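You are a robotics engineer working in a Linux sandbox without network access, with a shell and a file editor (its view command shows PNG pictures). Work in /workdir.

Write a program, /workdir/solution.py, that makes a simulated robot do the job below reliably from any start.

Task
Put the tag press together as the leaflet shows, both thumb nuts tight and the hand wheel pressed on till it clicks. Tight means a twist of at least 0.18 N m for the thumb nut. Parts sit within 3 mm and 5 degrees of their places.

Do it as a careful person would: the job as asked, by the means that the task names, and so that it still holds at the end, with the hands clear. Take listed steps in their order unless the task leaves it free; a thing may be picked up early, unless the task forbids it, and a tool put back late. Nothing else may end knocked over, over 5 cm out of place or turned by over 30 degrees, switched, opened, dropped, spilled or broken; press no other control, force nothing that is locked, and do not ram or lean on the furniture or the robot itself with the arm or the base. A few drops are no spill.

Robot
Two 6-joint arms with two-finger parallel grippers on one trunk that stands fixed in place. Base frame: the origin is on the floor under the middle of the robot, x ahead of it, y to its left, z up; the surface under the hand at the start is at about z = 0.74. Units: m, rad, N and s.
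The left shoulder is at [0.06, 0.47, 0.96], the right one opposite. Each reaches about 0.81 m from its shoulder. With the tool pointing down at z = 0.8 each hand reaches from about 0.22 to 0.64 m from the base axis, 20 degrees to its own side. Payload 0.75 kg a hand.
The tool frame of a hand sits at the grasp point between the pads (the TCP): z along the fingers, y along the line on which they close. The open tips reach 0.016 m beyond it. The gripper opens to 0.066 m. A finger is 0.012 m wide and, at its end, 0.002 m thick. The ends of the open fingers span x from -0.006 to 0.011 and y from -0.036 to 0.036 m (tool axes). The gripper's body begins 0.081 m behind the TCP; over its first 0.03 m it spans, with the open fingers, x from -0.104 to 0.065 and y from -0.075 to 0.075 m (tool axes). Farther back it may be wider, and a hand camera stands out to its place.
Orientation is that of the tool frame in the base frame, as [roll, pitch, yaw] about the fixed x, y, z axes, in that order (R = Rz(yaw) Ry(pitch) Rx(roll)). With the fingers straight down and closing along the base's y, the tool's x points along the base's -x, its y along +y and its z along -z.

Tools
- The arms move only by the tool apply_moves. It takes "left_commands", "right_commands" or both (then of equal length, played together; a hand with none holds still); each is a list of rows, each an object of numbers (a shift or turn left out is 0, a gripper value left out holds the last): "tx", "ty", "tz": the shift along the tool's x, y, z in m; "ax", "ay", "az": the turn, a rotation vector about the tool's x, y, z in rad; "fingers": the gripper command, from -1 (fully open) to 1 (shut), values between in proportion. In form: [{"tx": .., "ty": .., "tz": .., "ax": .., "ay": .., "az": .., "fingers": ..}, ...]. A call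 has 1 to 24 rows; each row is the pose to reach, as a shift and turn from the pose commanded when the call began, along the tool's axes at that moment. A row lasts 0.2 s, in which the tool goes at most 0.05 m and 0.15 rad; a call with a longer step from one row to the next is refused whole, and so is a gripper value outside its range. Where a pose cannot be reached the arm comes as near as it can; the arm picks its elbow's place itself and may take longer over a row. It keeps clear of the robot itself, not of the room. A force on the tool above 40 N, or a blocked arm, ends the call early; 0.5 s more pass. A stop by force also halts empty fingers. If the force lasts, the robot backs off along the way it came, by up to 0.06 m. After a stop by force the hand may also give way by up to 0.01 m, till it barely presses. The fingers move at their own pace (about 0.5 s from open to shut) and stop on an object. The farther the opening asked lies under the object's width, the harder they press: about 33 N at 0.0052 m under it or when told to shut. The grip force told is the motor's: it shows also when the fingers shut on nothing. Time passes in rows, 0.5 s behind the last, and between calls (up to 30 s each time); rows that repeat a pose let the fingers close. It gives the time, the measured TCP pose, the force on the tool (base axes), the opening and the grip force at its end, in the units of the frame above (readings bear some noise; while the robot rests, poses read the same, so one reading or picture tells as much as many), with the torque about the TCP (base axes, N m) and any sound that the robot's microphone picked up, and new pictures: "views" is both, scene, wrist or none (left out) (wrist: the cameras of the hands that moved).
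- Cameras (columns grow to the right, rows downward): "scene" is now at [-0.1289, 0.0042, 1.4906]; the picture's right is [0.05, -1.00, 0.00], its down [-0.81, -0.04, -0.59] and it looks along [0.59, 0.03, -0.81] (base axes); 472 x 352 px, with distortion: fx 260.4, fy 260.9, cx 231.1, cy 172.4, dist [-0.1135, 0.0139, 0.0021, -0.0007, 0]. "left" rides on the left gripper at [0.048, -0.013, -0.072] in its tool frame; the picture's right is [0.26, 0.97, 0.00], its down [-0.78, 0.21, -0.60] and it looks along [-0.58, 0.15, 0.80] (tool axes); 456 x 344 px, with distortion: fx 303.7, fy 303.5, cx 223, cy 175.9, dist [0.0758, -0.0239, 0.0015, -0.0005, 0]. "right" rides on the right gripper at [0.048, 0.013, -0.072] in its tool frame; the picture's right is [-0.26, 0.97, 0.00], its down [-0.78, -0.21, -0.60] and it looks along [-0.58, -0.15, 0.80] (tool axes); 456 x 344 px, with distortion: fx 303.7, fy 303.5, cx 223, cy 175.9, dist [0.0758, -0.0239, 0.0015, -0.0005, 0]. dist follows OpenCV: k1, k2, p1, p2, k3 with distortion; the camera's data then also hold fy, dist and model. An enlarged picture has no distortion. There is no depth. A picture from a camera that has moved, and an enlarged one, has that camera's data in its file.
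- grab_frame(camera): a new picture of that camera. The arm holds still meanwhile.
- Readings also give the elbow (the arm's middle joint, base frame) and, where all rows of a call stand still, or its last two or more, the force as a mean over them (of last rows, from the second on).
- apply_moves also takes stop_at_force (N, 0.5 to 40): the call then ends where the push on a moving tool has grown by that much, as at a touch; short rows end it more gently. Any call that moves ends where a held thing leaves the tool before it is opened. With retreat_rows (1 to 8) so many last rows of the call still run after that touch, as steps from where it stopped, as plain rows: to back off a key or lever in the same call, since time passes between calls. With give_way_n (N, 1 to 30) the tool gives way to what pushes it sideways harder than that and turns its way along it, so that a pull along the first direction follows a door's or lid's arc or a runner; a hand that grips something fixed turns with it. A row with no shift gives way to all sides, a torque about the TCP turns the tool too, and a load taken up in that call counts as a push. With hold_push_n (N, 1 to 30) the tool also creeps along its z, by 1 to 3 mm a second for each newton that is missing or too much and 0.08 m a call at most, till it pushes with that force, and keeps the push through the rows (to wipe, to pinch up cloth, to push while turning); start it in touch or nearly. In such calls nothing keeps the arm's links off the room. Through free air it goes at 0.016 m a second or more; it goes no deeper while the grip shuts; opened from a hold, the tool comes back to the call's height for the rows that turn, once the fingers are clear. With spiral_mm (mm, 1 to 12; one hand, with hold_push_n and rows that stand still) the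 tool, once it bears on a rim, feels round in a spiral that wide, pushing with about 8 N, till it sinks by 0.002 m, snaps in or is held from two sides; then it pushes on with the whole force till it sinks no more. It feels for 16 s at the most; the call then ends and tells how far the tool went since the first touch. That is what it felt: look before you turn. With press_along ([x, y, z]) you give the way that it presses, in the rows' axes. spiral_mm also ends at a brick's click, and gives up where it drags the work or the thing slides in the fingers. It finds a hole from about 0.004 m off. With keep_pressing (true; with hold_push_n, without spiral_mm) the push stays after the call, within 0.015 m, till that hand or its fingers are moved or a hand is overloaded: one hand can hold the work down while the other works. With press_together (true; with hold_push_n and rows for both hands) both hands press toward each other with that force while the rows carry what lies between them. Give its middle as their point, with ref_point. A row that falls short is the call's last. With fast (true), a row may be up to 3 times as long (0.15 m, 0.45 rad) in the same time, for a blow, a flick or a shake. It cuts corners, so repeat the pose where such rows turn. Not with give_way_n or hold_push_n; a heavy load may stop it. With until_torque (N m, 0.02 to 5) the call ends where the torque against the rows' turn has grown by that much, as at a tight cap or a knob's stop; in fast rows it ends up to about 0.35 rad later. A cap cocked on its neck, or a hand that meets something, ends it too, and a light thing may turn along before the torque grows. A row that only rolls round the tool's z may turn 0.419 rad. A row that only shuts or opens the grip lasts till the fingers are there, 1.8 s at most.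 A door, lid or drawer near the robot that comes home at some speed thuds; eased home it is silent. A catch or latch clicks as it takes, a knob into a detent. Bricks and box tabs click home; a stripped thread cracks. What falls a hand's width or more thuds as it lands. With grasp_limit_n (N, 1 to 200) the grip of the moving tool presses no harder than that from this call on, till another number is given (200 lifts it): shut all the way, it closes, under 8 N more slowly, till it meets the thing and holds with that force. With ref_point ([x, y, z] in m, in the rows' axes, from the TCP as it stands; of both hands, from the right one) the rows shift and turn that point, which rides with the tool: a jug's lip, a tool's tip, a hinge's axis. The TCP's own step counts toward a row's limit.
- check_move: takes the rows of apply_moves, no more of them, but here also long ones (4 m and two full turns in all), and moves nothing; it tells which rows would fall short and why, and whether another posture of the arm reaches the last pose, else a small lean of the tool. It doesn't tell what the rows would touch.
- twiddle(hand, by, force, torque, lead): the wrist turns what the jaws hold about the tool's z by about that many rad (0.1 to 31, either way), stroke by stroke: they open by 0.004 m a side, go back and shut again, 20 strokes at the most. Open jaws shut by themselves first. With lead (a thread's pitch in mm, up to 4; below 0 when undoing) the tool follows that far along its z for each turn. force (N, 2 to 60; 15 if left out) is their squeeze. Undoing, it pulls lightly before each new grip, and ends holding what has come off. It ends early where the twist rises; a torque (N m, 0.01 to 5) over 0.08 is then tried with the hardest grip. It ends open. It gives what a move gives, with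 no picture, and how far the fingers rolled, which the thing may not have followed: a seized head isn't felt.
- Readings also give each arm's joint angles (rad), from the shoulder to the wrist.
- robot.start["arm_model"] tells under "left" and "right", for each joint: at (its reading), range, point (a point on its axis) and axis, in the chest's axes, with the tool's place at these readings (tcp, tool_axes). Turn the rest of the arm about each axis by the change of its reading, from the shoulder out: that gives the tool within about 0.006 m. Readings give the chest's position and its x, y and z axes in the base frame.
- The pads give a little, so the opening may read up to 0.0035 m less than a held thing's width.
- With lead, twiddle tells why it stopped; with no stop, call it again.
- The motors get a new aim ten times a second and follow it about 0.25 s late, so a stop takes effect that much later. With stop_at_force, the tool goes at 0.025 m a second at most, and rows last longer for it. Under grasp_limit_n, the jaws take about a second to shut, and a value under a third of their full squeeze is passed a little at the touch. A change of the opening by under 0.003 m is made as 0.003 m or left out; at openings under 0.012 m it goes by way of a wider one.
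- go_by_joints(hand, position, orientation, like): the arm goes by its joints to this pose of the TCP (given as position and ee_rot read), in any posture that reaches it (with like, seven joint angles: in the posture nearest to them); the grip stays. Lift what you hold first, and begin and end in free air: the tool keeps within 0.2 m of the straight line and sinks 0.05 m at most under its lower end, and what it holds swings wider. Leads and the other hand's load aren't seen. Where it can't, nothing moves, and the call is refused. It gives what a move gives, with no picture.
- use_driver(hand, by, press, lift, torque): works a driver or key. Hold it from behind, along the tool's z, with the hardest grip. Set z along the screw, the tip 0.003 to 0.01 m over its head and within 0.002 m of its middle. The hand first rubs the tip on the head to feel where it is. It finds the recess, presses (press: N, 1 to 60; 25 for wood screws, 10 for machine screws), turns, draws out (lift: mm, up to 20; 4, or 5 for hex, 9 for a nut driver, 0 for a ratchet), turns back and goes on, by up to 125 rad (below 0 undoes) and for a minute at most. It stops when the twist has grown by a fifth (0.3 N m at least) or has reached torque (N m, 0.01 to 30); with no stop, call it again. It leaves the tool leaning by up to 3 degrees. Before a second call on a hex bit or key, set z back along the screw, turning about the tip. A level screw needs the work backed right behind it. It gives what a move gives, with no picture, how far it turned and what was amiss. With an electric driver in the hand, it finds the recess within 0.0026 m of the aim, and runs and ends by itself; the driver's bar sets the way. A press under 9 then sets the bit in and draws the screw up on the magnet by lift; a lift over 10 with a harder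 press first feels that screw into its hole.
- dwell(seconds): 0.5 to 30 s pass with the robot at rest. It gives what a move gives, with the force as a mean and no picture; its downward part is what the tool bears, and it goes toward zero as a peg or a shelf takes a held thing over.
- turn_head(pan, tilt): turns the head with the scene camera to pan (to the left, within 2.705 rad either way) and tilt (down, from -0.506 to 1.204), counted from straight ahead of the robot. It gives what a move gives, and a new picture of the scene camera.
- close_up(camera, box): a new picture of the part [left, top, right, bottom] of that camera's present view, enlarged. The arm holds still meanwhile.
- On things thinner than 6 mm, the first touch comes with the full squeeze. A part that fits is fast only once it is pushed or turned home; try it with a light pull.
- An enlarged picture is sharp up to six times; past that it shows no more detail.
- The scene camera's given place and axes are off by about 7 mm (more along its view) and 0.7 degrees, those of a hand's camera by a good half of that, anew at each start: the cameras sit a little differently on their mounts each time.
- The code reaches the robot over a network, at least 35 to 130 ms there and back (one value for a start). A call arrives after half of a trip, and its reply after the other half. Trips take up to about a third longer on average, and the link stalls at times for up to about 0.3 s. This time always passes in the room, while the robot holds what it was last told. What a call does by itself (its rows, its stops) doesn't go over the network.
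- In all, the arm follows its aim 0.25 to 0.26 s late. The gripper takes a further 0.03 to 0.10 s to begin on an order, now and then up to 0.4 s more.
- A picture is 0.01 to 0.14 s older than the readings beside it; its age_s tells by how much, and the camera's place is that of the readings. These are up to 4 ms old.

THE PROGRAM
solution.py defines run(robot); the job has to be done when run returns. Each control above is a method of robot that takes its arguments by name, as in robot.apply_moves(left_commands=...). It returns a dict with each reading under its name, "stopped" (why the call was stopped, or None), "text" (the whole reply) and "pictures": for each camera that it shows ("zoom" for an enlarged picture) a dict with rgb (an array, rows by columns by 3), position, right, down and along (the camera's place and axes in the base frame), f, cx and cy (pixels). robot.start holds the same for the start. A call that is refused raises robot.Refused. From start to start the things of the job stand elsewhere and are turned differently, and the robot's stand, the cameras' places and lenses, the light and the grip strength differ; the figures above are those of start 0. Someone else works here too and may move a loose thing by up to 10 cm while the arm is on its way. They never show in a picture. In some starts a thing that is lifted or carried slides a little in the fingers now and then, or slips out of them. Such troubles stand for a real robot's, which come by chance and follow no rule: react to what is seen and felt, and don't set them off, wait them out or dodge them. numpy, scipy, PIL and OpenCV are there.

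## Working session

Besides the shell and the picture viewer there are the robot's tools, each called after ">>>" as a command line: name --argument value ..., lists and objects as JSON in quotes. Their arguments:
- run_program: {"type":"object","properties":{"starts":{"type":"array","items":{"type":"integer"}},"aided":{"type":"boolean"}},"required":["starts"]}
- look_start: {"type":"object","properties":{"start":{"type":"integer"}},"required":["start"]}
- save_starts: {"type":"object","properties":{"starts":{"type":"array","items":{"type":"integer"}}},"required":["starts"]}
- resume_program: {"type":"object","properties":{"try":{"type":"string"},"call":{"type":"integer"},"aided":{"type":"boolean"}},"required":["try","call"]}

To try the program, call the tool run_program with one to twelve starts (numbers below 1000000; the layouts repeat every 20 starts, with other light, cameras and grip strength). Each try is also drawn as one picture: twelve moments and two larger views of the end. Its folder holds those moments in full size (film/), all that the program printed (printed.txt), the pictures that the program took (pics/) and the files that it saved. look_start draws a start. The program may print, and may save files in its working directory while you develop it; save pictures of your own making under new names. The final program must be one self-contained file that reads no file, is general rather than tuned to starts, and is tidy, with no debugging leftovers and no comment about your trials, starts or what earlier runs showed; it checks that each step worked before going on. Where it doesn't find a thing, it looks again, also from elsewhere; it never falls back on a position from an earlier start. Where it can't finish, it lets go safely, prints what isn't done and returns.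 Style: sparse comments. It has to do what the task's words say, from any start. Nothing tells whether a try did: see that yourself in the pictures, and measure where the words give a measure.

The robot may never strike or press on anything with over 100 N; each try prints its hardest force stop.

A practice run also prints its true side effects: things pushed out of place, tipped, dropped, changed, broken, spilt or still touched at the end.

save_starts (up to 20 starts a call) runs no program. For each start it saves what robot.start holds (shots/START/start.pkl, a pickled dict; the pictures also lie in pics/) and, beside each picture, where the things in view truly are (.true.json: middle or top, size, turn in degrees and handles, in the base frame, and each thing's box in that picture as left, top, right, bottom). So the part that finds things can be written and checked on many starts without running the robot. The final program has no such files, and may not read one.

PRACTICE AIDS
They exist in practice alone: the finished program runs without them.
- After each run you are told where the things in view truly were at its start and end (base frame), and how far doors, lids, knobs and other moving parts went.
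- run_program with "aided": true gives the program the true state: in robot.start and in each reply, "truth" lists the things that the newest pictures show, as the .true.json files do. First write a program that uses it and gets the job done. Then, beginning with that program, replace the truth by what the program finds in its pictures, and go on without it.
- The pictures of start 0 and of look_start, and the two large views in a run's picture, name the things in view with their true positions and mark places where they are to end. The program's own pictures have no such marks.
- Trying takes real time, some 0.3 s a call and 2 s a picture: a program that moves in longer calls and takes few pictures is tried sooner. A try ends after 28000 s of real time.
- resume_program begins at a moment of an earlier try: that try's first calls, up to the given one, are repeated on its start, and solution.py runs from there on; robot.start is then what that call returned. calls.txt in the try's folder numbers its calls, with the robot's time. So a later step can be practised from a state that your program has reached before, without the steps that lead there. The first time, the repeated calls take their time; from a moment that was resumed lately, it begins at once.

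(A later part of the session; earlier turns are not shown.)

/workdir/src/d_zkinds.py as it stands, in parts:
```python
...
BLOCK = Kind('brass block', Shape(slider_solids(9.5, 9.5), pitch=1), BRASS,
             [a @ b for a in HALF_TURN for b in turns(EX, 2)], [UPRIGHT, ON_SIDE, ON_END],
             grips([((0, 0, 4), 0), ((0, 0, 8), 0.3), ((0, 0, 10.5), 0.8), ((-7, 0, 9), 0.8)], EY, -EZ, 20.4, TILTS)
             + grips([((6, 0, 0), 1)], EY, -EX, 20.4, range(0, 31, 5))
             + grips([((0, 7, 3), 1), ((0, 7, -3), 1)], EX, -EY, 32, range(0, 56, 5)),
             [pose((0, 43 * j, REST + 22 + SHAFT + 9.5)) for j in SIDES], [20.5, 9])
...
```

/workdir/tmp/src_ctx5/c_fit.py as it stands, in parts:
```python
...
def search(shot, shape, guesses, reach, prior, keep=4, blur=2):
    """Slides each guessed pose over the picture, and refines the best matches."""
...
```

```bash
cd /workdir && cat src/i_plan.py src/j_steps.py
```

```text
# ---------------------------------------------------------------- choosing hands and grips

def viewing(tool, T):
    """One tool pose or many, drawn back and aside till the camera has a part at T in full view."""
    seen = np.einsum('...ji,...j->...i', tool[..., :3, :3], T[:3, 3] - tool[..., :3, 3])
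    view = tool.copy()
    view[..., :3, 3] += tool[..., :3, 0] * (np.clip(seen[..., :1], -25, 25) + 22) - 55 * tool[..., :3, 2]
    return view


def opening(width, T):
    """How wide the fingers open round a part at T: there is less room inside the frame."""
    return min(width + (6 if (np.abs(T[:2, 3]) < (40, 55)).all() else 11), FULL_OPENING)


class Stop:
    """A pose that a part may be taken from or brought to, with the cost of each hand, grip and twin there."""

    def __init__(self, bench, part, T, role, tools=None, arms=None, slack=0.0):
        self.bench, self.part, self.T, self.role, self.arms = bench, part, T, role, arms or bench.arms
        self.slack = slack
        kind = part.kind
        self.tools = T @ (kind.tools if tools is None else tools)
        self.cost = np.full((len(self.arms),) + self.tools.shape[:2], np.inf)
        self.checked = np.zeros(self.cost.shape, bool)
        for a, arm in enumerate(self.arms):
            lowest = (self.tools[..., 2, :3] @ arm.hand(30)[1].points.T).min(-1) + self.tools[..., 2, 3]
            tilt = np.arccos(np.clip(self.tools[..., :3, 2] @ (kind.way if role == 'seat' else -EZ), -1, 1)) / DEG
            use = (lowest > -3) & (tilt < 66) & (role != 'seat' or kind.way[1] * arm.side <= 0)
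            if use.any():
                gives = (0, 0, 0, 0) if role == 'seat' else (0, 3, 20)
                strain = np.max([arm.strain(U, give) for U, give in zip(self.way(self.tools[use]), gives)], 0)
                self.cost[a][use] = strain + (tilt[use] / 60) ** 2

    def way(self, H):
        """The tool poses that go with gripping there."""
        kind = self.part.kind
        if self.role != 'seat':
            return [H, raised(H, 20), viewing(H, self.T)]
        return [pose(-kind.way * d) @ H for d in np.linspace(0, kind.rims[0] + 12, 4)]

    def check(self, a, g, t, width):
        """Adds what the hand would come near to the cost. Returns whether that was known already."""
        if self.checked[a, g, t]:
            return True
        self.checked[a, g, t] = True
        arm, H, seated = self.arms[a], self.tools[g, t], self.role == 'seat'
        own = self.part.kind.shape.depth(apply(inv(self.T) @ H, arm.hand(width)[3])).min()
        fingers, palm = 20, own + 1
        for k, U in enumerate(self.way(H)):
            if not seated and k == 2:
                f, p = np.subtract(self.bench.hand_gaps(arm, arm.within_reach(U), FULL_OPENING, self.part), (6, 4))
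                blocked = min(f, p) < 0
            else:
                f, p = self.bench.hand_gaps(arm, U, opening(width, self.T), self.part)
                blocked = min(f + 0.8, p - 1, palm - 1) < -self.slack
            if blocked:
                self.cost[a, g, t] = np.inf
                return False
            fingers, palm = min(fingers, f), min(palm, p)
        self.cost[a, g, t] += (3 * max(1 - fingers / 5, 0) ** 2 + 8 * max(0.4 - fingers, 0)
                               + 3 * max(1 - palm / 14, 0) ** 2 + 3 * max(3.5 - palm, 0))
        return False


def free_spots(bench, part, lies):
    """Poses in which the part could be put down on the board."""
    kind, found = part.kind, []
    for x in (-122, -70, -15, 40):
        for y in range(-200, 201, 40):
            for lie in lies:
                for yaw in kind.yaws(lie, 30):
                    T = pose((x, y, 0)) @ turn(EZ, yaw) @ lie
                    P = apply(T, kind.points[::3]) * [1, 1, 0.2] + [0, 0, 12]
                    if bench.beyond_board(P).max() < -4 and bench.gap(P, part) > 11:
                        found.append(T)
    return found


def best_route(start, between, goals):
    """The cheapest chain of moves from start to a goal, each as (from, to, arm, grip), and its cost."""
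    grips = start.part.kind.grips
    extra = np.array([g.cost for g in grips]) + 2.5
    stops = [start] + between + goals
    costs = np.array([s.cost.min(-1) for s in stops])
    while True:
        reached, trail, best = np.r_[0, np.full(len(stops) - 1, np.inf)], [], (np.inf, 0, 0)
        for hop in range(4 if between else 1):
            reached[1 + len(between):] = np.inf
            taken = (reached[:, None, None] + costs + extra).reshape(len(stops), -1)
            brought = taken.min(0) + costs.reshape(len(stops), -1)
            trail.append((brought.argmin(1), taken.argmin(0)))
            reached = np.r_[np.inf, brought.min(1)[1:]]
            goal = 1 + len(between) + reached[1 + len(between):].argmin()
            best = min(best, (reached[goal], hop, goal))
        total, hop, to = best
        if not np.isfinite(total):
            return [], total
        route, known = [], True
        for hold, source in trail[hop::-1]:
            a, g = divmod(hold[to], len(grips))
            for k in (to, source[hold[to]]):
                known &= stops[k].check(a, g, stops[k].cost[a, g].argmin(), grips[g].width)
                costs[k, a, g] = stops[k].cost[a, g].min()
            route.insert(0, (stops[source[hold[to]]], stops[to], a, g))
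            to = source[hold[to]]
        if known:
            return route, total


class Move:
    """One part to be carried by one hand to a seat or to a spot on the way."""

    def __init__(self, route, cost):
        start, self.to, a, g = route[0]
        self.part, self.arm, self.cost, self.hops = start.part, start.arms[a], cost, len(route)
        self.grip, self.tool = self.part.kind.grips[g], start.tools[g, start.cost[a, g].argmin()]


class Planner:
    """Plans for one part; what lies round its seats and spots is worked out once."""

    def __init__(self, bench, part):
        self.bench, self.part, self.between = bench, part, None
        taken = [p.seat for p in bench.seated() if p.kind is part.kind]
        self.goals = [Stop(bench, part, T, 'seat') for k, T in enumerate(part.kind.seats) if k not in taken]

    def plan(self, stay=None):
        """Without a hand that has looked at the part, and had better stay, its place counts as roughly known."""
        part, kind = self.part, self.part.kind
        start = Stop(self.bench, part, part.T, 'start', slack=0.7 if stay else 6)
        if stay:
            q = stay.rough_joints(viewing(start.tools, part.T))[0]
            start.cost += 1.0
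            start.cost[self.bench.arms.index(stay)] -= np.exp(-np.abs(q - stay.q).max(-1) / (12 * DEG))
        route, cost = best_route(start, [], self.goals)
        if cost > 9:
            if self.between is None:
                flat, _ = kind.levelled(part.T)
                lies = kind.lies[:1] if abs(flat[2, 3] - kind.lies[0][2, 3]) < 0.1 and flat[2, 2] > 0 else kind.lies[:3]
                self.between = [Stop(self.bench, part, T, 'spot') for T in free_spots(self.bench, part, lies)]
            route, cost = best_route(start, self.between, self.goals)
        return Move(route, cost) if route else None


def best_sweep(bench, stud):
    """The longest easy stroke on a nut at this place: the hand, its grip, the nut's pose to begin with, the angle."""
    best = -np.inf, None
    turned = np.array([pose(stud) @ turn(EZ, -a * DEG) for a in range(0, 720, 10)])
    for arm in bench.arms:
        for tilt in range(-55, 56, 5):
            grip = Grip((0, 0, NUT_GRIP), FLATS, rot(FLATS * tilt * DEG) @ -EZ, 27).T
            tools = turned @ grip
            strain = np.maximum(arm.strain(tools), arm.strain(raised(tools, 10)))
            for k in np.nonzero(strain[:36] < 6)[0]:
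                if bench.gap(apply(raised(tools[k], NUT_HOME - stud[2]), arm.hand(NUT_OPENING)[3])) < 10:
                    strain[k::36] = np.inf
            smooth = np.abs(np.diff(arm.rough_joints(tools)[0], axis=0)).max(1) < 30 * DEG
            for first in range(36):
                for last in range(first + 6, first + 34, 3):
                    if not smooth[first:last].all() or strain[first:last + 1].max() > 6:
                        break
                    merit = np.log(last - first) - abs(tilt) / 60 - strain[first:last + 1].max() / 8
                    if merit > best[0]:
                        best = merit, (arm, grip, turned[first], (last - first) * 10 * DEG)
    if best[1] is None:
        raise Trouble('no hand can turn the thumb nut')
    return best[1]


# ---------------------------------------------------------------- taking parts up and putting them down

def carried(arm, goal, shift):
    """The tool pose that has the held part at its goal, but for a shift."""
    return pose(shift) @ goal @ inv(arm.in_hand)


def astray(arm, goal, q=None):
    """Where the held part is, counted from its goal."""
    return (arm.tool(q) @ arm.in_hand - goal)[:3, 3]


def likely_opening(misses, scale):
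    """The sideways shift most likely to go in, after the part was held up at these."""
    steps = np.arange(-5, 5.1, 0.25)
    grid = np.stack(np.meshgrid(steps, steps), -1) * scale
    odds = sum(w * np.exp(-(grid ** 2).sum(-1) / (2 * s * s)) for w, s in ((1, 0.9), (0.06, 2.3)))
    for miss in misses:
        odds *= 1 - 0.7 * np.exp(-(((grid - miss * scale) ** 2).sum(-1) / 1.2) ** 2)
    return grid.reshape(-1, 2)[cv2.GaussianBlur(odds, (0, 0), 3).argmax()]


class Handling(Bench):
    def fetch(self, kind):
        """Picks up a loose part of this kind. Returns the move that it was taken for, or None if it was seated."""
        if not self.spare(kind):
            self.look_round(kind)
        planners = [Planner(self, p) for p in self.spare(kind)]
        options = [(move.cost, k, move) for k, move in enumerate(p.plan() for p in planners) if move]
        if not options:
            raise Trouble(f'no {kind.name} is in sight and in reach')
        _, k, move = min(options)
        for looks in range(4):
            arm, part = move.arm, move.part
            note('PLAN', kind.name, arm.name, move.cost, move.hops, move.to.role, tw(move.to.T)[:3], 'grip', tw(move.grip.T), 'tool', tw(move.tool))  #dev
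            if not arm.sightings:
                self.calibrate(arm)
            arm.set_opening(FULL_OPENING)
            self.travel(arm, viewing(move.tool, part.T))
            self.track_frame()
            self.locate(arm, part)
            if kind is not WHEEL and self.take_as_seated(part):
                return None
            move = planners[k].plan(stay=arm)
            if not move:
                break
            change = np.abs(arm.joints(viewing(move.tool, part.T)) - arm.q).max()
            if move.arm is arm and (change < 20 * DEG or looks):
                self.grasp(move)
                return move
        raise Trouble(f'no grip was found for the {kind.name}')

    def grasp(self, move):
        arm, part, grip = move.arm, move.part, move.grip
        on_part, wide = inv(part.T) @ move.tool, opening(grip.width, part.T)
        self.travel(arm, backed(move.tool, 28))
        self.locate(arm, part, known=True)
        tool = part.T @ on_part
        if np.linalg.norm(tool[:3, 3] - move.tool[:3, 3]) > 6:
            raise Trouble(f'the {part.kind.name} has moved')
        arm.open_to(wide)
        for backs in ((18, 9, 0), (9, 0), (9, 0)):
            for back in backs:
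                arm.move(raised(backed(tool, back), 0.7), 5)
            miss = twist(inv(tool) @ arm.tool())
            note('  approach', dg(miss), arm.force)  #dev
            if (np.abs(miss[:3] + 0.7 * EZ) < (2.2, 3, 1.7)).all():
                break
        arm.open_to(0)
        note('GRASP', part.kind.name, 'miss', dg(miss), 'after', tw(inv(tool) @ arm.tool()), 'width', arm.width, grip.width, arm.reply[f'{arm.name}_grip_force'])  #dev
        if not -5.5 < arm.width - grip.width < 2.5:
            arm.open_to(wide)
            arm.move(backed(tool, 40))
            raise Trouble(f'the fingers missed the {part.kind.name}')
        self.parts.remove(part)
        arm.held, arm.grip = part, grip
        arm.in_hand = inv(on_part @ screw(twist(inv(tool) @ arm.tool()) * [1, 0, 1, 0, 1, 0]))
        out = -part.kind.way if np.linalg.norm((part.T - part.kind.seats[0])[:3, 3]) < 20 else EZ
        arm.move(pose(22 * out) @ tool, 7)
        self.check_hold(arm, arm.look())

    def watch(self, arm):
        """Measures anew how the held part and the frame lie before the hand."""
        view = arm.look()
        moved = self.check_hold(arm, view)
        self.sight(arm, view)
        return moved

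    def best_turn(self, arm, T, role):
        """The pose, turned to suit the way that the held part sits in the fingers, or None if no turn does."""
        twins = arm.held.kind.twins
        stop = Stop(self, arm.held, T, role, (twins @ inv(arm.in_hand))[None], [arm], slack=2.0)
        cost = stop.cost[0, 0]
        while np.isfinite(cost.min()) and not stop.check(0, 0, cost.argmin(), arm.grip.width):
            pass
        return T @ twins[cost.argmin()] if np.isfinite(cost.min()) else None

    def let_go(self, arm, T):
        part = arm.held
        arm.ease()
        arm.held, part.T = None, T
        self.parts.append(part)
        arm.open_to(opening(arm.grip.width, T))

    def feed(self, arm, goal, way, rims, shift=0):
        """Takes the held part along its way, past one rim after the other. Returns the joints where it was held up."""
        for rim in rims + [0]:
            # a brass block has to lean its foot outward to pass the end of the steel roller
            out = np.sign(goal[1, 3]) if arm.held.kind is BLOCK and rims and rim < 15 else 0
            aim = nudged(goal, np.r_[0.6 * out * EY, 1.5 * DEG * out * EX])
            for mark in (rim + 4.5, max(rim - 4.5, -2.5)):
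                while (short := -astray(arm, goal) @ way) > max(mark + 2.7, 0.2):
                    step, stuck = mark if short < mark + 16 else short - 12, []
                    for force in (None, 3 * way + 4 * out * EY):
                        arm.move(carried(arm, aim, shift - way * step), 4, force)
                        note('    feed', step, force is not None, dg(offset(arm.tool() @ arm.in_hand, goal)), arm.force)  #dev
                        if -astray(arm, goal) @ way < step + 2.7 + (step > mark):
                            break
                        stuck.append(arm.q)
                    else:
                        return stuck
        return [arm.q]

    def put_down(self, arm, T):
        self.travel(arm, carried(arm, T, 20 * EZ))
        self.watch(arm)
        self.feed(arm, T, -EZ, [])
        self.let_go(arm, T)
        arm.move(backed(arm.tool(), 30), 7)

    def set_aside(self, arm):
        """Puts the held part down on the nearest free spot that suits it."""
        part, now = arm.held, arm.tool() @ arm.in_hand
        self.check_hold(arm, arm.look())
        for lie in part.kind.lies:
            for T in sorted(free_spots(self, part, [lie]), key=lambda T: np.linalg.norm((T - now)[:3, 3])):
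                if (T := self.best_turn(arm, T, 'spot')) is not None:
                    return self.put_down(arm, T)
        spot = pose((-122, 60 * arm.side, 0), now[:3, :3])
        self.put_down(arm, raised(spot, -apply(spot @ inv(arm.in_hand), arm.bulk())[:, 2].min()))

    def take_as_seated(self, part):
        """Marks the part as seated if it lies in a seat."""
        kind, taken = part.kind, [p.seat for p in self.seated() if p.kind is part.kind]
        for k, seat in enumerate(kind.seats):
            seat = kind.nearest(seat, part.T)
            shift, angle = np.split(offset(part.T, seat), 2)
            angle -= (angle @ seat[:3, :3] @ kind.axis) * (seat[:3, :3] @ kind.axis)
            if k not in taken and np.linalg.norm(shift) < 2.4 and np.linalg.norm(angle) < 4 * DEG:
                part.seat, part.T = k, pose(shift * EX * (kind is BED)) @ seat
                self.update_press()
        return part.seat is not None
```

```bash
cd /workdir && cat src/k_job.py; cat t6.py rawof.py t_plan.py
```

```text
# ---------------------------------------------------------------- the steps of the job

class Assembly(Handling):
    def line_up(self, arm, goal):
        """Brings the held part before its seat, by what the cameras show."""
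        kind = arm.held.kind
        self.sight_near(arm, carried(arm, goal, -kind.way * (kind.rims[0] + 20)))
        self.travel(arm, carried(arm, goal, -kind.way * (kind.rims[0] + 20)))
        arm.move(carried(arm, goal, -kind.way * (kind.rims[0] + 12)), 4)
        self.watch(arm)

    def withdraw(self, arm, goal):
        kind = arm.held.kind
        out = kind.rims[0] + 14 + astray(arm, goal) @ kind.way
        if out > 0 and np.linalg.norm(np.cross(astray(arm, goal), kind.way)) < 15:
            arm.move(pose(-kind.way * out) @ arm.tool(), 5, 0 * EZ)

    def insert(self, arm, goal):
        """Brings the held part to its seat; where it is held up, it is drawn back and aimed anew."""
        kind = arm.held.kind
        way, across, home = kind.way, align(-EZ, kind.way)[:, :2], 7 if kind is WHEEL else 1.7
        self.line_up(arm, goal)
        misses, nearest, shift = [], np.inf, 0 * way
        for tries in range(1, 31):
            stuck = self.feed(arm, goal, way, kind.rims, shift)
            if -astray(arm, goal) @ way < home or tries % 3 == 1:
                if self.watch(arm) > 2:
                    misses, stuck = [], []
                    if self.best_turn(arm, goal, 'seat') is None:
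                        raise Trouble(f'the {kind.name} has slid in the fingers')
            short, sideways = -astray(arm, goal) @ way, astray(arm, goal) @ across
            note('  home' if short < home else '  held up', tries, short, sideways, 'aimed', shift @ across)  #dev
            if short < home:
                if (np.abs(sideways) < CENTRED.get(kind, np.inf) * (1 + tries / 12)).all():
                    return
                stuck = []
            if short < nearest - 3:
                misses, nearest = [], short
            misses += stuck
            shift = across @ likely_opening([astray(arm, goal, q) @ across for q in misses], (kind is not BED, 1))
            if tries % 10:
                arm.move(carried(arm, goal, shift - way * (short + 10)), 4, 0 * way)
            else:
                self.withdraw(arm, goal)
                self.track_frame()
                self.line_up(arm, goal)
        raise Trouble(f'the {kind.name} does not go in')

    def inspect(self, arm, part):
        """Looks whether a part that was let go lies in its seat, or short of it."""
        kind, view = part.kind, arm.look()
        self.sight(arm, view)
        shot = self.shot(arm, view, self.things(part))
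        shots = [shot, (self.close_up_of(part.T[:3, 3]), self.camera, shot[2] + [(arm.hand()[1], arm.tool(), 5)])]
        play = (0.5 + 3 * EX * (kind is BED)) * (1 - np.abs(kind.way))
        home = refine(shots, kind.shape, part.T, spread(play + 0.1, 0.8))
        short = max((refine(shots, kind.shape, pose(-kind.way * d) @ part.T, spread(play + 1, 2))
                     for d in np.arange(4, kind.rims[0] + 5, 4)), key=lambda fit: fit.score)
        fit = short if 0.85 * short.score > home.score else home
        for view, cam, others in shots: snap('inspect', view, cam, [(kind.shape, fit.T, others)], f'{home.score:.2f} {short.score:.2f} {fit.count} {dg(offset(fit.T, part.T)).round(1)}')  #dev
        if fit.score < 0.25:
            raise Trouble(f'the {kind.name} is not to be seen in its seat')
        part.T = fit.T
        self.take_as_seated(part)
        if part.seat is None: note('NOT SEATED')  #dev

    def fit_part(self, kind):
        """Takes one part to its seat, or to a spot from which it can be taken there."""
        move = self.fetch(kind)
        if not move:
            return
        arm, part = move.arm, move.part
        goal = self.best_turn(arm, move.to.T, move.to.role)
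        if goal is None:
            raise Trouble(f'the {kind.name} sits badly in the fingers')
        if move.to.role != 'seat':
            self.put_down(arm, goal)
            return
        try:
            self.insert(arm, goal)
            if kind is WHEEL:
                self.press_on(arm, part)
        except Slipped:
            if np.linalg.norm(np.cross(astray(arm, goal), kind.way)) > 6:
                raise
        except Trouble:
            self.withdraw(arm, goal)
            raise
        self.let_go(arm, goal)
        arm.move(pose(-kind.way * 12) @ arm.tool(), 4)
        arm.move(pose(-kind.way * max(kind.rims[0], 20)) @ goal @ inv(arm.in_hand), 8)
        if part.fast:
            self.take_as_seated(part)
        else:
            self.inspect(arm, part)

    def grip_nut(self, arm, nut, grip):
        """Shuts the fingers squarely on a nut that lies between them."""
        for _ in range(3):
            shot = self.shot(arm, arm.look(), [(self.press, WORLD)])
            fit = search(shot, NUT.shape, [nut.T], 24, spread((4, 4, 0.4), (0.1, 0.1, 5)), keep=3)[0]
            off = twist(inv(fit.T @ grip) @ arm.tool())
            snap('nut', shot[0], shot[1], [(NUT.shape, fit.T, shot[2])], f'{fit.score:.2f} {fit.count} {dg(offset(fit.T, nut.T)).round(1)} {dg(off).round(1)}')  #dev
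            if fit.score < 0.3:
                raise Trouble('the thumb nut is not between the fingers')
            nut.T = pose(fit.T[:3, 3], rot(EZ * yaw_of(fit.T)))
            if (np.abs(off) < (3, 2.4, 3, 0.15, 0.15, 0.15)).all() and abs(arm.tool()[2, :3] @ off[:3]) < 2.2:
                break
            arm.move(raised(nut.T @ grip, 8), 7)
            arm.move(nut.T @ grip, 5)
        arm.open_to(0)
        if abs(arm.width - 27) > 3.5:
            raise Trouble('the fingers missed the thumb nut')

    @staticmethod
    def stroke(arm, nut, angle):
        """Turns the gripped nut clockwise by up to this angle. Returns whether it stood up to the twist."""
        axis, start, left = pose(nut.T[:3, 3]), arm.tool(), max(nut.T[2, 3] - NUT_HOME, 0)
        moved = lambda a: raised(axis @ turn(EZ, -a) @ inv(axis), -min(a * PITCH / (2 * np.pi), left))
        step, pace = (7.5 * DEG, 50) if left > 2.5 else (5 * DEG, 30)
        angles = np.arange(1, round(angle / step) + 1) * step
        path = [arm.joints(arm.within_reach(moved(a) @ start)) for a in angles]
        rows, limit = arm.rows_along(arm.aims_for(path, -2 * EZ), pace), TWIST
        for some in np.array_split(rows, (len(rows) + 21) // 22):
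            if stopped := arm.play(some, until_torque=limit):
                arm.ease()
                break
            limit = float(np.clip(TWIST + 0.17 - arm.moment[2], 0.12, TWIST))
        done = moved(angles[np.abs(np.array(path) - arm.q).sum(1).argmin()])
        note('stroke', nut.T[2, 3], yaw_of(inv(done)) / DEG % 360, tw(inv(done @ start) @ arm.tool()), arm.force, arm.moment, arm.width, arm.robot.t)  #dev
        nut.T = done @ nut.T
        return bool(stopped) and 'torque' in stopped and arm.width > 23

    def tighten(self, nut):
        """Turns a nut down stroke by stroke, till it has twice stood up to the twist."""
        arm, grip, first, sweep = best_sweep(self, nut.T[:3, 3])
        if not arm.sightings:
            self.calibrate(arm)
        note('SWEEP', arm.name, sweep / DEG, tw(first @ grip))  #dev
        at_start = lambda T: NUT.nearest(pose(T[:3, 3], rot(EZ * yaw_of(T))), first @ turn(EZ, -11 * DEG))
        arm.set_opening(NUT_OPENING)
        for T in (viewing(first @ grip, nut.T), backed(first @ grip, 25)):
            self.travel(arm, T)
            self.locate(arm, nut, known=True)
        if np.linalg.norm((nut.T - NUT.seats[nut.seat])[:2, 3]) > 7:
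            nut.seat = None
            raise Trouble('the thumb nut has come off its stud')
        nut.T, tight = at_start(nut.T), False
        arm.move(nut.T @ grip, 6)
        for _ in range(int(20 * np.pi / sweep) + 2):
            self.grip_nut(arm, nut, grip)
            angle = sweep - wrap(yaw_of(first) - yaw_of(nut.T))
            tight = self.stroke(arm, nut, angle) and self.stroke(arm, nut, 25 * DEG)
            arm.open_to(NUT_OPENING)
            if tight:
                break
            nut.T = at_start(nut.T)
            back = np.array([nut.T @ turn(EZ, -a * DEG) @ grip for a in np.r_[0, 5, 12, 22:sweep / DEG + 30:20]])
            back = back[:np.abs(arm.rough_joints(back)[0] - arm.q).sum(1).argmin() or 1][::-1]
            arm.run([arm.joints(arm.within_reach(T)) for T in back], 100)
        arm.move(backed(arm.tool(), 30))
        self.locate(arm, nut, known=True)
        note('NUT', tight, tw(nut.T))  #dev
        if not tight or nut.T[2, 3] > NUT_HOME + 2.5:
            raise Trouble('the thumb nut is not tight')
        nut.fast = True

    def brace(self, arm):
        """Sets the fingertips against the posts, opposite the wheel, so that the frame can't slide."""
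        options = []
        for pitch in np.arange(15, 56, 5) * DEG:
            for way in SIDES:
                tips = (0, 50 + 5 * np.sin(pitch), REST + 22)
                T = backed(Grip(tips, way * EX, rot(EX * pitch) @ -EY, 0).T, 8)
                if min(self.hand_gaps(arm, backed(T, 7), 44)) > 2:
                    options.append((max(arm.strain(T), arm.strain(backed(T, 45))) + abs(pitch - 0.6), len(options), T))
        if not options or not np.isfinite(min(options)[0]):
            raise Trouble('the frame cannot be held')
        T = min(options)[2]
        if not arm.sightings:
            self.calibrate(arm)
        arm.set_opening(44)
        self.travel(arm, backed(T, 45))
        self.sight(arm, arm.look(), wide=True)
        arm.move(backed(T, 10), 7)
        arm.move(T, 4, -8 * EY)
        note('brace', tw(T), tw(inv(T) @ arm.tool()), arm.force)  #dev

    def press_on(self, arm, wheel):
        """Pushes the wheel harder and harder, till it clicks."""
        other = next(a for a in self.arms if a is not arm)
        arm.busy, arm.heard = True, ''
        self.brace(other)
        start = arm.tool()
        for _ in range(20):
            wheel.fast = 'snap' in arm.heard or 'click' in arm.heard
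            if wheel.fast or -arm.force[1] > 35 or (arm.tool() - start)[1, 3] > 16:
                break
            stopped = arm.push_more(3 * EY)
            note('  press', dg(offset(arm.tool(), start)), arm.force, arm.reply[f'{other.name}_mean force'])  #dev
            if stopped:
                break
        wheel.fast = 'snap' in arm.heard or 'click' in arm.heard
        arm.ease()
        other.play([other.aim])
        other.ease()
        if not wheel.fast:
            raise Trouble('the hand wheel did not click')

    def clear(self):
        """Empties both hands and takes them out of the way."""
        for arm in self.arms:
            arm.busy = False
        for arm in sorted(self.arms, key=lambda a: a.held is None):
            arm.play([arm.aim])
            if arm.has_lost_hold():
                arm.held = None
            elif arm.held:
                self.set_aside(arm)
            elif self.origin is not None and apply(arm.tool(), PAD)[2] < 150:
                arm.open_to(arm.width + 8)
                arm.move(backed(arm.tool(), 15), 7)
            self.park(arm)

    def take_stock(self):
        self.clear()
        if self.origin is None:
            self.set_origin(self.find_frame())
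        else:
            self.track_frame()
        self.survey()

    def next_step(self):
        """The first thing in the leaflet's order that is still to do, as words and as an action."""
        for kind in KINDS:
            seated = [p for p in self.seated() if p.kind is kind]
            for part in seated:
                if kind is NUT and not part.fast:
                    return 'a thumb nut is not tight', lambda: self.tighten(part)
                if kind is WHEEL and not part.fast:
                    part.seat = None
                    return self.next_step()
            if len(seated) < len(kind.seats):
                return f'a {kind.name} is not in its place', lambda: self.fit_part(kind)
        return None

    def assemble(self):
        """Returns what could not be done, or None."""
        in_order, tries, progress = False, 0, None
        while step := self.next_step():
            state = sum(1 + p.fast for p in self.seated())
            tries, progress = (tries + 1, progress) if progress is not None and state <= progress else (0, state)
            if tries > 8:
                return step[0]
            try:
                if not in_order:
                    self.take_stock()
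                    in_order = True
                checkpoint(self); note('=====', step[0])  #dev
                step[1]()
            except Exception as trouble:
                note('TROUBLE', trouble, '' if isinstance(trouble, Trouble) else traceback.format_exc())  #dev
                print(f'Trying again: {trouble}')
                in_order = False
        return None

    def work(self):
        undone = self.assemble()
        checkpoint(self)  #dev
        for _ in range(3):
            try:
                self.clear()
                break
            except Exception as trouble:
                note('TROUBLE', trouble, '' if isinstance(trouble, Trouble) else traceback.format_exc())  #dev
                print(f'The hands are not yet clear: {trouble}')
        print(f'Not finished: {undone}, and the steps after it are not done.' if undone else 'The press is assembled.')


def run(robot):
    robot = Counting(robot)  #dev
    if SAVED: return restore(robot, SAVED).work()  #dev
    Assembly(robot).work()
from devlib import *
from rawof import rawof
def view_of(run,n):
    f=rawof(run,n); j=json.load(open(f[:-4]+'.json')); j=j.get('camera',j) if 'f' not in j else j
    return View({**j,'rgb':cv2.imread(f)[:,:,::-1]})
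if __name__=='__main__':
  ims=[]
  for n,px,lie in ((111,(230,115),ON_SIDE),(112,(215,105),ON_SIDE),(115,(212,130),UPRIGHT),(116,(230,105),UPRIGHT),(94,(232,120),UPRIGHT),(96,(205,80),UPRIGHT),(101,(243,128),UPRIGHT),(102,(197,85),UPRIGHT)):
    v=view_of('027_start20',n); cam=v.told; G=[]
    ray=cam[:3,:3]@v.rays(px)[0]
    for d in (90,100,112,125,140,160):
        G+=[pose(cam[:3,3]+ray*d)@turn(EZ,a*DEG)@lie for a in range(0,360,12)]
    f=search((v,cam,[]),BLOCK.shape,G,20,spread(10,4),keep=20,blur=3)[0]
    r=[refine([(v,cam,[])],BLOCK.shape,f.T@F,spread(1,1),reaches=(2,2)) for F in (WORLD,UPSIDE_DOWN)]
    print(n,[(round(x.score,3),x.count) for x in r],'tilt',round(tilt_of(f.T)/DEG,1))
    x,y=px; im=draw(v,[(BLOCK.shape,inv(cam)@max(r,key=lambda f:f.score).T)],s=3); ims.append(im[max(3*y-190,0):,3*x-190:][:380,:380])
  tile(ims,4,'tmp/b.png')
import cv2,numpy as np,glob
_c={}
def rawof(run,n):
    d=glob.glob(f'/workdir/runs/{run}*')[0]
    if d not in _c: _c[d]={f:cv2.resize(255*(cv2.imread(f)/255.)**0.7,(40,30),interpolation=cv2.INTER_AREA) for f in glob.glob(d+'/pics/*.png')}
    s=cv2.resize(cv2.imread(glob.glob(f'{d}/s{n:03d}_*')[0]).astype(float),(40,30),interpolation=cv2.INTER_AREA)
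    return min(_c[d],key=lambda f:np.abs(_c[d][f]-s).mean())
from a10 import *
class R:
    def __init__(s,st): s.start=st
def setup(s,seed=None):
    st=pickle.load(open(f'/workdir/shots/{s}/start.pkl','rb')); things=json.load(open(f'/workdir/shots/{s}/pics/000_scene.true.json'))['things']
    c=1000*np.array([t for t in things if t['name']=='tag press frame'][0]['centre']); F=pose((c[0],c[1],746))
    b=Assembly(R(st)); b.origin=inv(F)
    rng=np.random.default_rng(seed)
    for a in b.arms:
        a.origin=b.origin
        if seed is not None:
            x=rng.normal(size=len(a.errors))*0.8; x[6:9]*=0.5; x[12:]=0; a.errors=x*a.UNCERTAIN
    for k,T,tilt in true_parts(things,F):
        if k is BLOCK and tilt==90: T=T@turn(EX,np.pi/2)
        elif k is WHEEL and tilt: T=pose(T[:3,3]-[0,5,2],rot(EX*45*DEG))
        elif k in(BLOCK,NUT) and tilt:
            out=T[:2,3]-BOARD_MIDDLE; j=(abs(out)-BOARD_HALF).argmax(); T=pose(T[:3,3],rot(np.cross(EZ,np.eye(3)[j]*np.sign(out[j]))*tilt*DEG)@T[:3,:3])
        b.parts.append(Part(k,T))
        if k.stand: b.stands.append((k.stand,pose((*T[:2,3],0),T[:3,:3])))
    return b,F
def descr(H,arm):
    return f'{np.arccos(-H[2,2])/DEG:.0f}/s{float(arm.rough_joints(H)[1]):.0f}'
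if __name__=='__main__':
  seed=int(sys.argv[1])
  for s in map(int,sys.argv[2:]):
    b,F=setup(s,seed*100+s); out=f'start {s} {F[:2,3]}'; t0=time.time()
    for kind in KINDS:
        for _ in kind.seats:
            line=''; t=time.time(); worst=0
            for hop in range(5):
                ms=[Planner(b,p).plan() for p in b.parts if p.kind is kind and p.seat is None]
                ms=[m for m in ms if m]
                if not ms: line+=' NONE'; worst=99; b.parts.remove([p for p in b.parts if p.kind is kind and p.seat is None][0]); break
                m=min(ms,key=lambda m:m.cost); a=b.arms.index(m.arm); g=kind.grips.index(m.grip); H=m.to.tools[g,m.to.cost[a,g].argmin()]
                worst=max(worst,m.cost)
                line+=f' [{m.arm.name[0]} c{m.cost:.0f} {descr(m.tool,m.arm)}>{descr(H,m.arm)}]'
                m.part.T=m.to.T
                if m.to.role=='seat': m.part.seat=[k for k,T in enumerate(kind.seats) if T is m.to.T][0]; break
            if worst>10: out+=f' | {kind.name.split()[-1][:6]}{line}'
            if kind is NUT and worst<99:
                try: arm,tools=best_sweep(b,m.part); out+=f' sw{10*(len(tools)-1)}'
                except Trouble: out+=' NOSWEEP'
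    print(out,f'{time.time()-t0:.0f}s',flush=True)
```

```bash
cd /workdir && cp -r src tmp/src_ctx6 && ls runs && grep -H -E "TROUBLE|slipped" runs/*/notes.txt | cut -c1-150 | head -40; grep -H "_hold\]" runs/02[567]*/notes.txt | awk '{print}' | python3 -c "
import sys,re,numpy as np
for l in sys.stdin:
    m=re.search(r'\] +(\S+) (\S+) (\d+) \[(.*)\]',l)
    if not m: continue
    x=np.array(m.group(4).split(),float)
    if np.abs(x[:3]).max()>2.5 or np.abs(x[3:]).max()>4: print(l.strip()[:140])
"
```

```text
001_start0
003_start1
004_start1
005_start1
006_start14
006_start2
007_start1
008_start1
009_start1
010_start0
010_start13
010_start16
010_start18
010_start7
011_start4
012_start4
013_start22
014_start2
015_start4
016_start1
016_start4
017_start1
018_start1
019_start1
020_start1
021_start1
022_start1
023_start1
024_start1
025_start1
026_start0
026_start3
027_start20
027_start23
runs/025_start1/notes.txt:TROUBLE the fingers missed the thumb nut 
runs/026_start0/notes.txt:TROUBLE no grip was found for the bridge 
runs/026_start0/notes.txt:TROUBLE no grip was found for the bridge 
runs/026_start0/notes.txt:TROUBLE no grip was found for the bridge 
runs/026_start0/notes.txt:TROUBLE no grip was found for the bridge 
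runs/026_start0/notes.txt:TROUBLE no grip was found for the bridge 
runs/026_start0/notes.txt:TROUBLE no thumb nut is in sight and in reach 
runs/026_start0/notes.txt:TROUBLE no thumb nut is in sight and in reach 
runs/026_start0/notes.txt:TROUBLE no thumb nut is in sight and in reach 
runs/026_start0/notes.txt:TROUBLE no thumb nut is in sight and in reach 
runs/026_start0/notes.txt:TROUBLE no thumb nut is in sight and in reach 
runs/026_start0/notes.txt:TROUBLE no thumb nut is in sight and in reach 
runs/026_start0/notes.txt:TROUBLE no thumb nut is in sight and in reach 
runs/026_start0/notes.txt:TROUBLE no thumb nut is in sight and in reach 
runs/026_start0/notes.txt:TROUBLE no thumb nut is in sight and in reach 
runs/026_start3/notes.txt:TROUBLE no bed plate is in sight and in reach 
runs/026_start3/notes.txt:TROUBLE no bed plate is in sight and in reach 
runs/026_start3/notes.txt:TROUBLE no bed plate is in sight and in reach 
runs/026_start3/notes.txt:TROUBLE no bed plate is in sight and in reach 
runs/026_start3/notes.txt:TROUBLE no bed plate is in sight and in reach 
runs/026_start3/notes.txt:TROUBLE no bed plate is in sight and in reach 
runs/026_start3/notes.txt:TROUBLE no bed plate is in sight and in reach 
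runs/026_start3/notes.txt:TROUBLE no bed plate is in sight and in reach 
runs/027_start20/notes.txt:TROUBLE the steel roller is not where it was seen 
runs/027_start20/notes.txt:TROUBLE the brass block slipped out of the fingers 
runs/027_start23/notes.txt:TROUBLE the steel roller does not go in 
runs/026_start0/notes.txt:  [s047_hold] 0.56 0.80 85 [-1.3 -0.4  4.8 -0.4 -5.5 -0.5]
runs/026_start3/notes.txt:  [s089_hold] 0.40 0.61 183 [-0.3 -0.  -0.3  0.   6.9  0.3]
runs/027_start20/notes.txt:  [s031_hold] 0.34 0.66 146 [-0.5 -0.1  3.4  0.1 -3.4  0.2]
runs/027_start20/notes.txt:  [s097_hold] 0.31 0.41 179 [ 0.6  2.   6.   1.2 14.1  0.3]
```

```bash
cd /workdir && cat devlib.py ed.py && python3 - <<'E'
from devlib import *
r=BLOCK.shape.rows
k=(abs(abs(r[:,0])-12)<1e-3)&(abs(abs(r[:,1])-10.2)<1e-3)
print(r[k][:8].round(2), k.sum())
for s in BLOCK.shape.solids: print(len(s.planes), len(s.lines))
E
```

```text
import glob,pickle,sys,json
for f in sorted(glob.glob('/workdir/src/[a-y]_*.py')):
    exec(compile(open(f).read(),f,'exec'),globals())
np.set_printoptions(precision=2,suppress=True,linewidth=200)
def draw(view,items,s=2,gain=1.0):
    im=cv2.resize(np.clip(view.rgb*gain,0,255).astype(np.uint8),None,fx=s,fy=s,interpolation=cv2.INTER_CUBIC)
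    cols=[(0,255,0),(0,255,255),(255,255,0),(255,128,0),(255,255,255),(0,128,255)]
    for k,it in enumerate(items):
        P,uv,n=view.outline(it[0],it[1],it[2] if len(it)>2 else ())
        for q in uv: cv2.circle(im,(int(round((q[0]+.5)*s-.5)),int(round((q[1]+.5)*s-.5))),1 if s>1.6 else 0,cols[k%6],-1)
    return im
def tile(ims,cols,out='tmp/a.png'):
    h=max(i.shape[0] for i in ims); w=max(i.shape[1] for i in ims)
    M=np.zeros((h*((len(ims)+cols-1)//cols),w*cols,3),np.uint8)
    for k,i in enumerate(ims): M[k//cols*h:][:i.shape[0],k%cols*w:][:,:i.shape[1]]=i
    cv2.imwrite(out,M[:,:,::-1])
def plot(series,w=600,h=220,title='',lines=True):
    im=np.full((h,w,3),255,np.uint8)
    X=np.concatenate([np.asarray(s[0],float) for s in series]); Y=np.concatenate([np.asarray(s[1],float) for s in series])
    x0,x1,y0,y1=X.min(),X.max()+1e-9,Y.min(),Y.max()+1e-9
    P=lambda x,y:(int(45+(x-x0)/(x1-x0)*(w-55)),int(h-18-(y-y0)/(y1-y0)*(h-30)))
    for y in np.linspace(y0,y1,5): cv2.line(im,P(x0,y),P(x1,y),(225,225,225)); cv2.putText(im,f'{y:.2f}',(0,P(x0,y)[1]+4),0,0.35,(0,0,0))
    for x in np.linspace(x0,x1,5): cv2.line(im,P(x,y0),P(x,y1),(225,225,225)); cv2.putText(im,f'{x:.2f}',(P(x,y0)[0]-18,h-4),0,0.35,(0,0,0))
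    for k,s in enumerate(series):
        c=[(0,0,220),(220,0,0),(0,150,0),(200,120,0),(150,0,150),(0,150,150)][k%6]; pts=[P(a,b) for a,b in zip(s[0],s[1])]
        if lines and (len(s)<3): cv2.polylines(im,[np.array(pts)],False,c)
        for p in pts: cv2.circle(im,p,2,c,-1)
    cv2.putText(im,title,(50,12),0,0.45,(0,0,0)); return im
def lastrun(): return sorted(glob.glob('/workdir/runs/*'))[-1]
def load(run,n,start=None):
    d=glob.glob(f'/workdir/runs/{run}*')[0]
    class R: pass
    return restore(R,open(f'{d}/ckpt_{n}.pkl','rb').read())
def sub(path, pairs):
    path='/workdir/src/'+path
    s=open(path).read()
    for a,b in pairs:
        assert s.count(a)==1,(path,a,s.count(a))
        s=s.replace(a,b)
    open(path,'w').write(s)
[] 0
7 15
7 15
7 15
7 15
6 12
6 12
8 18
```

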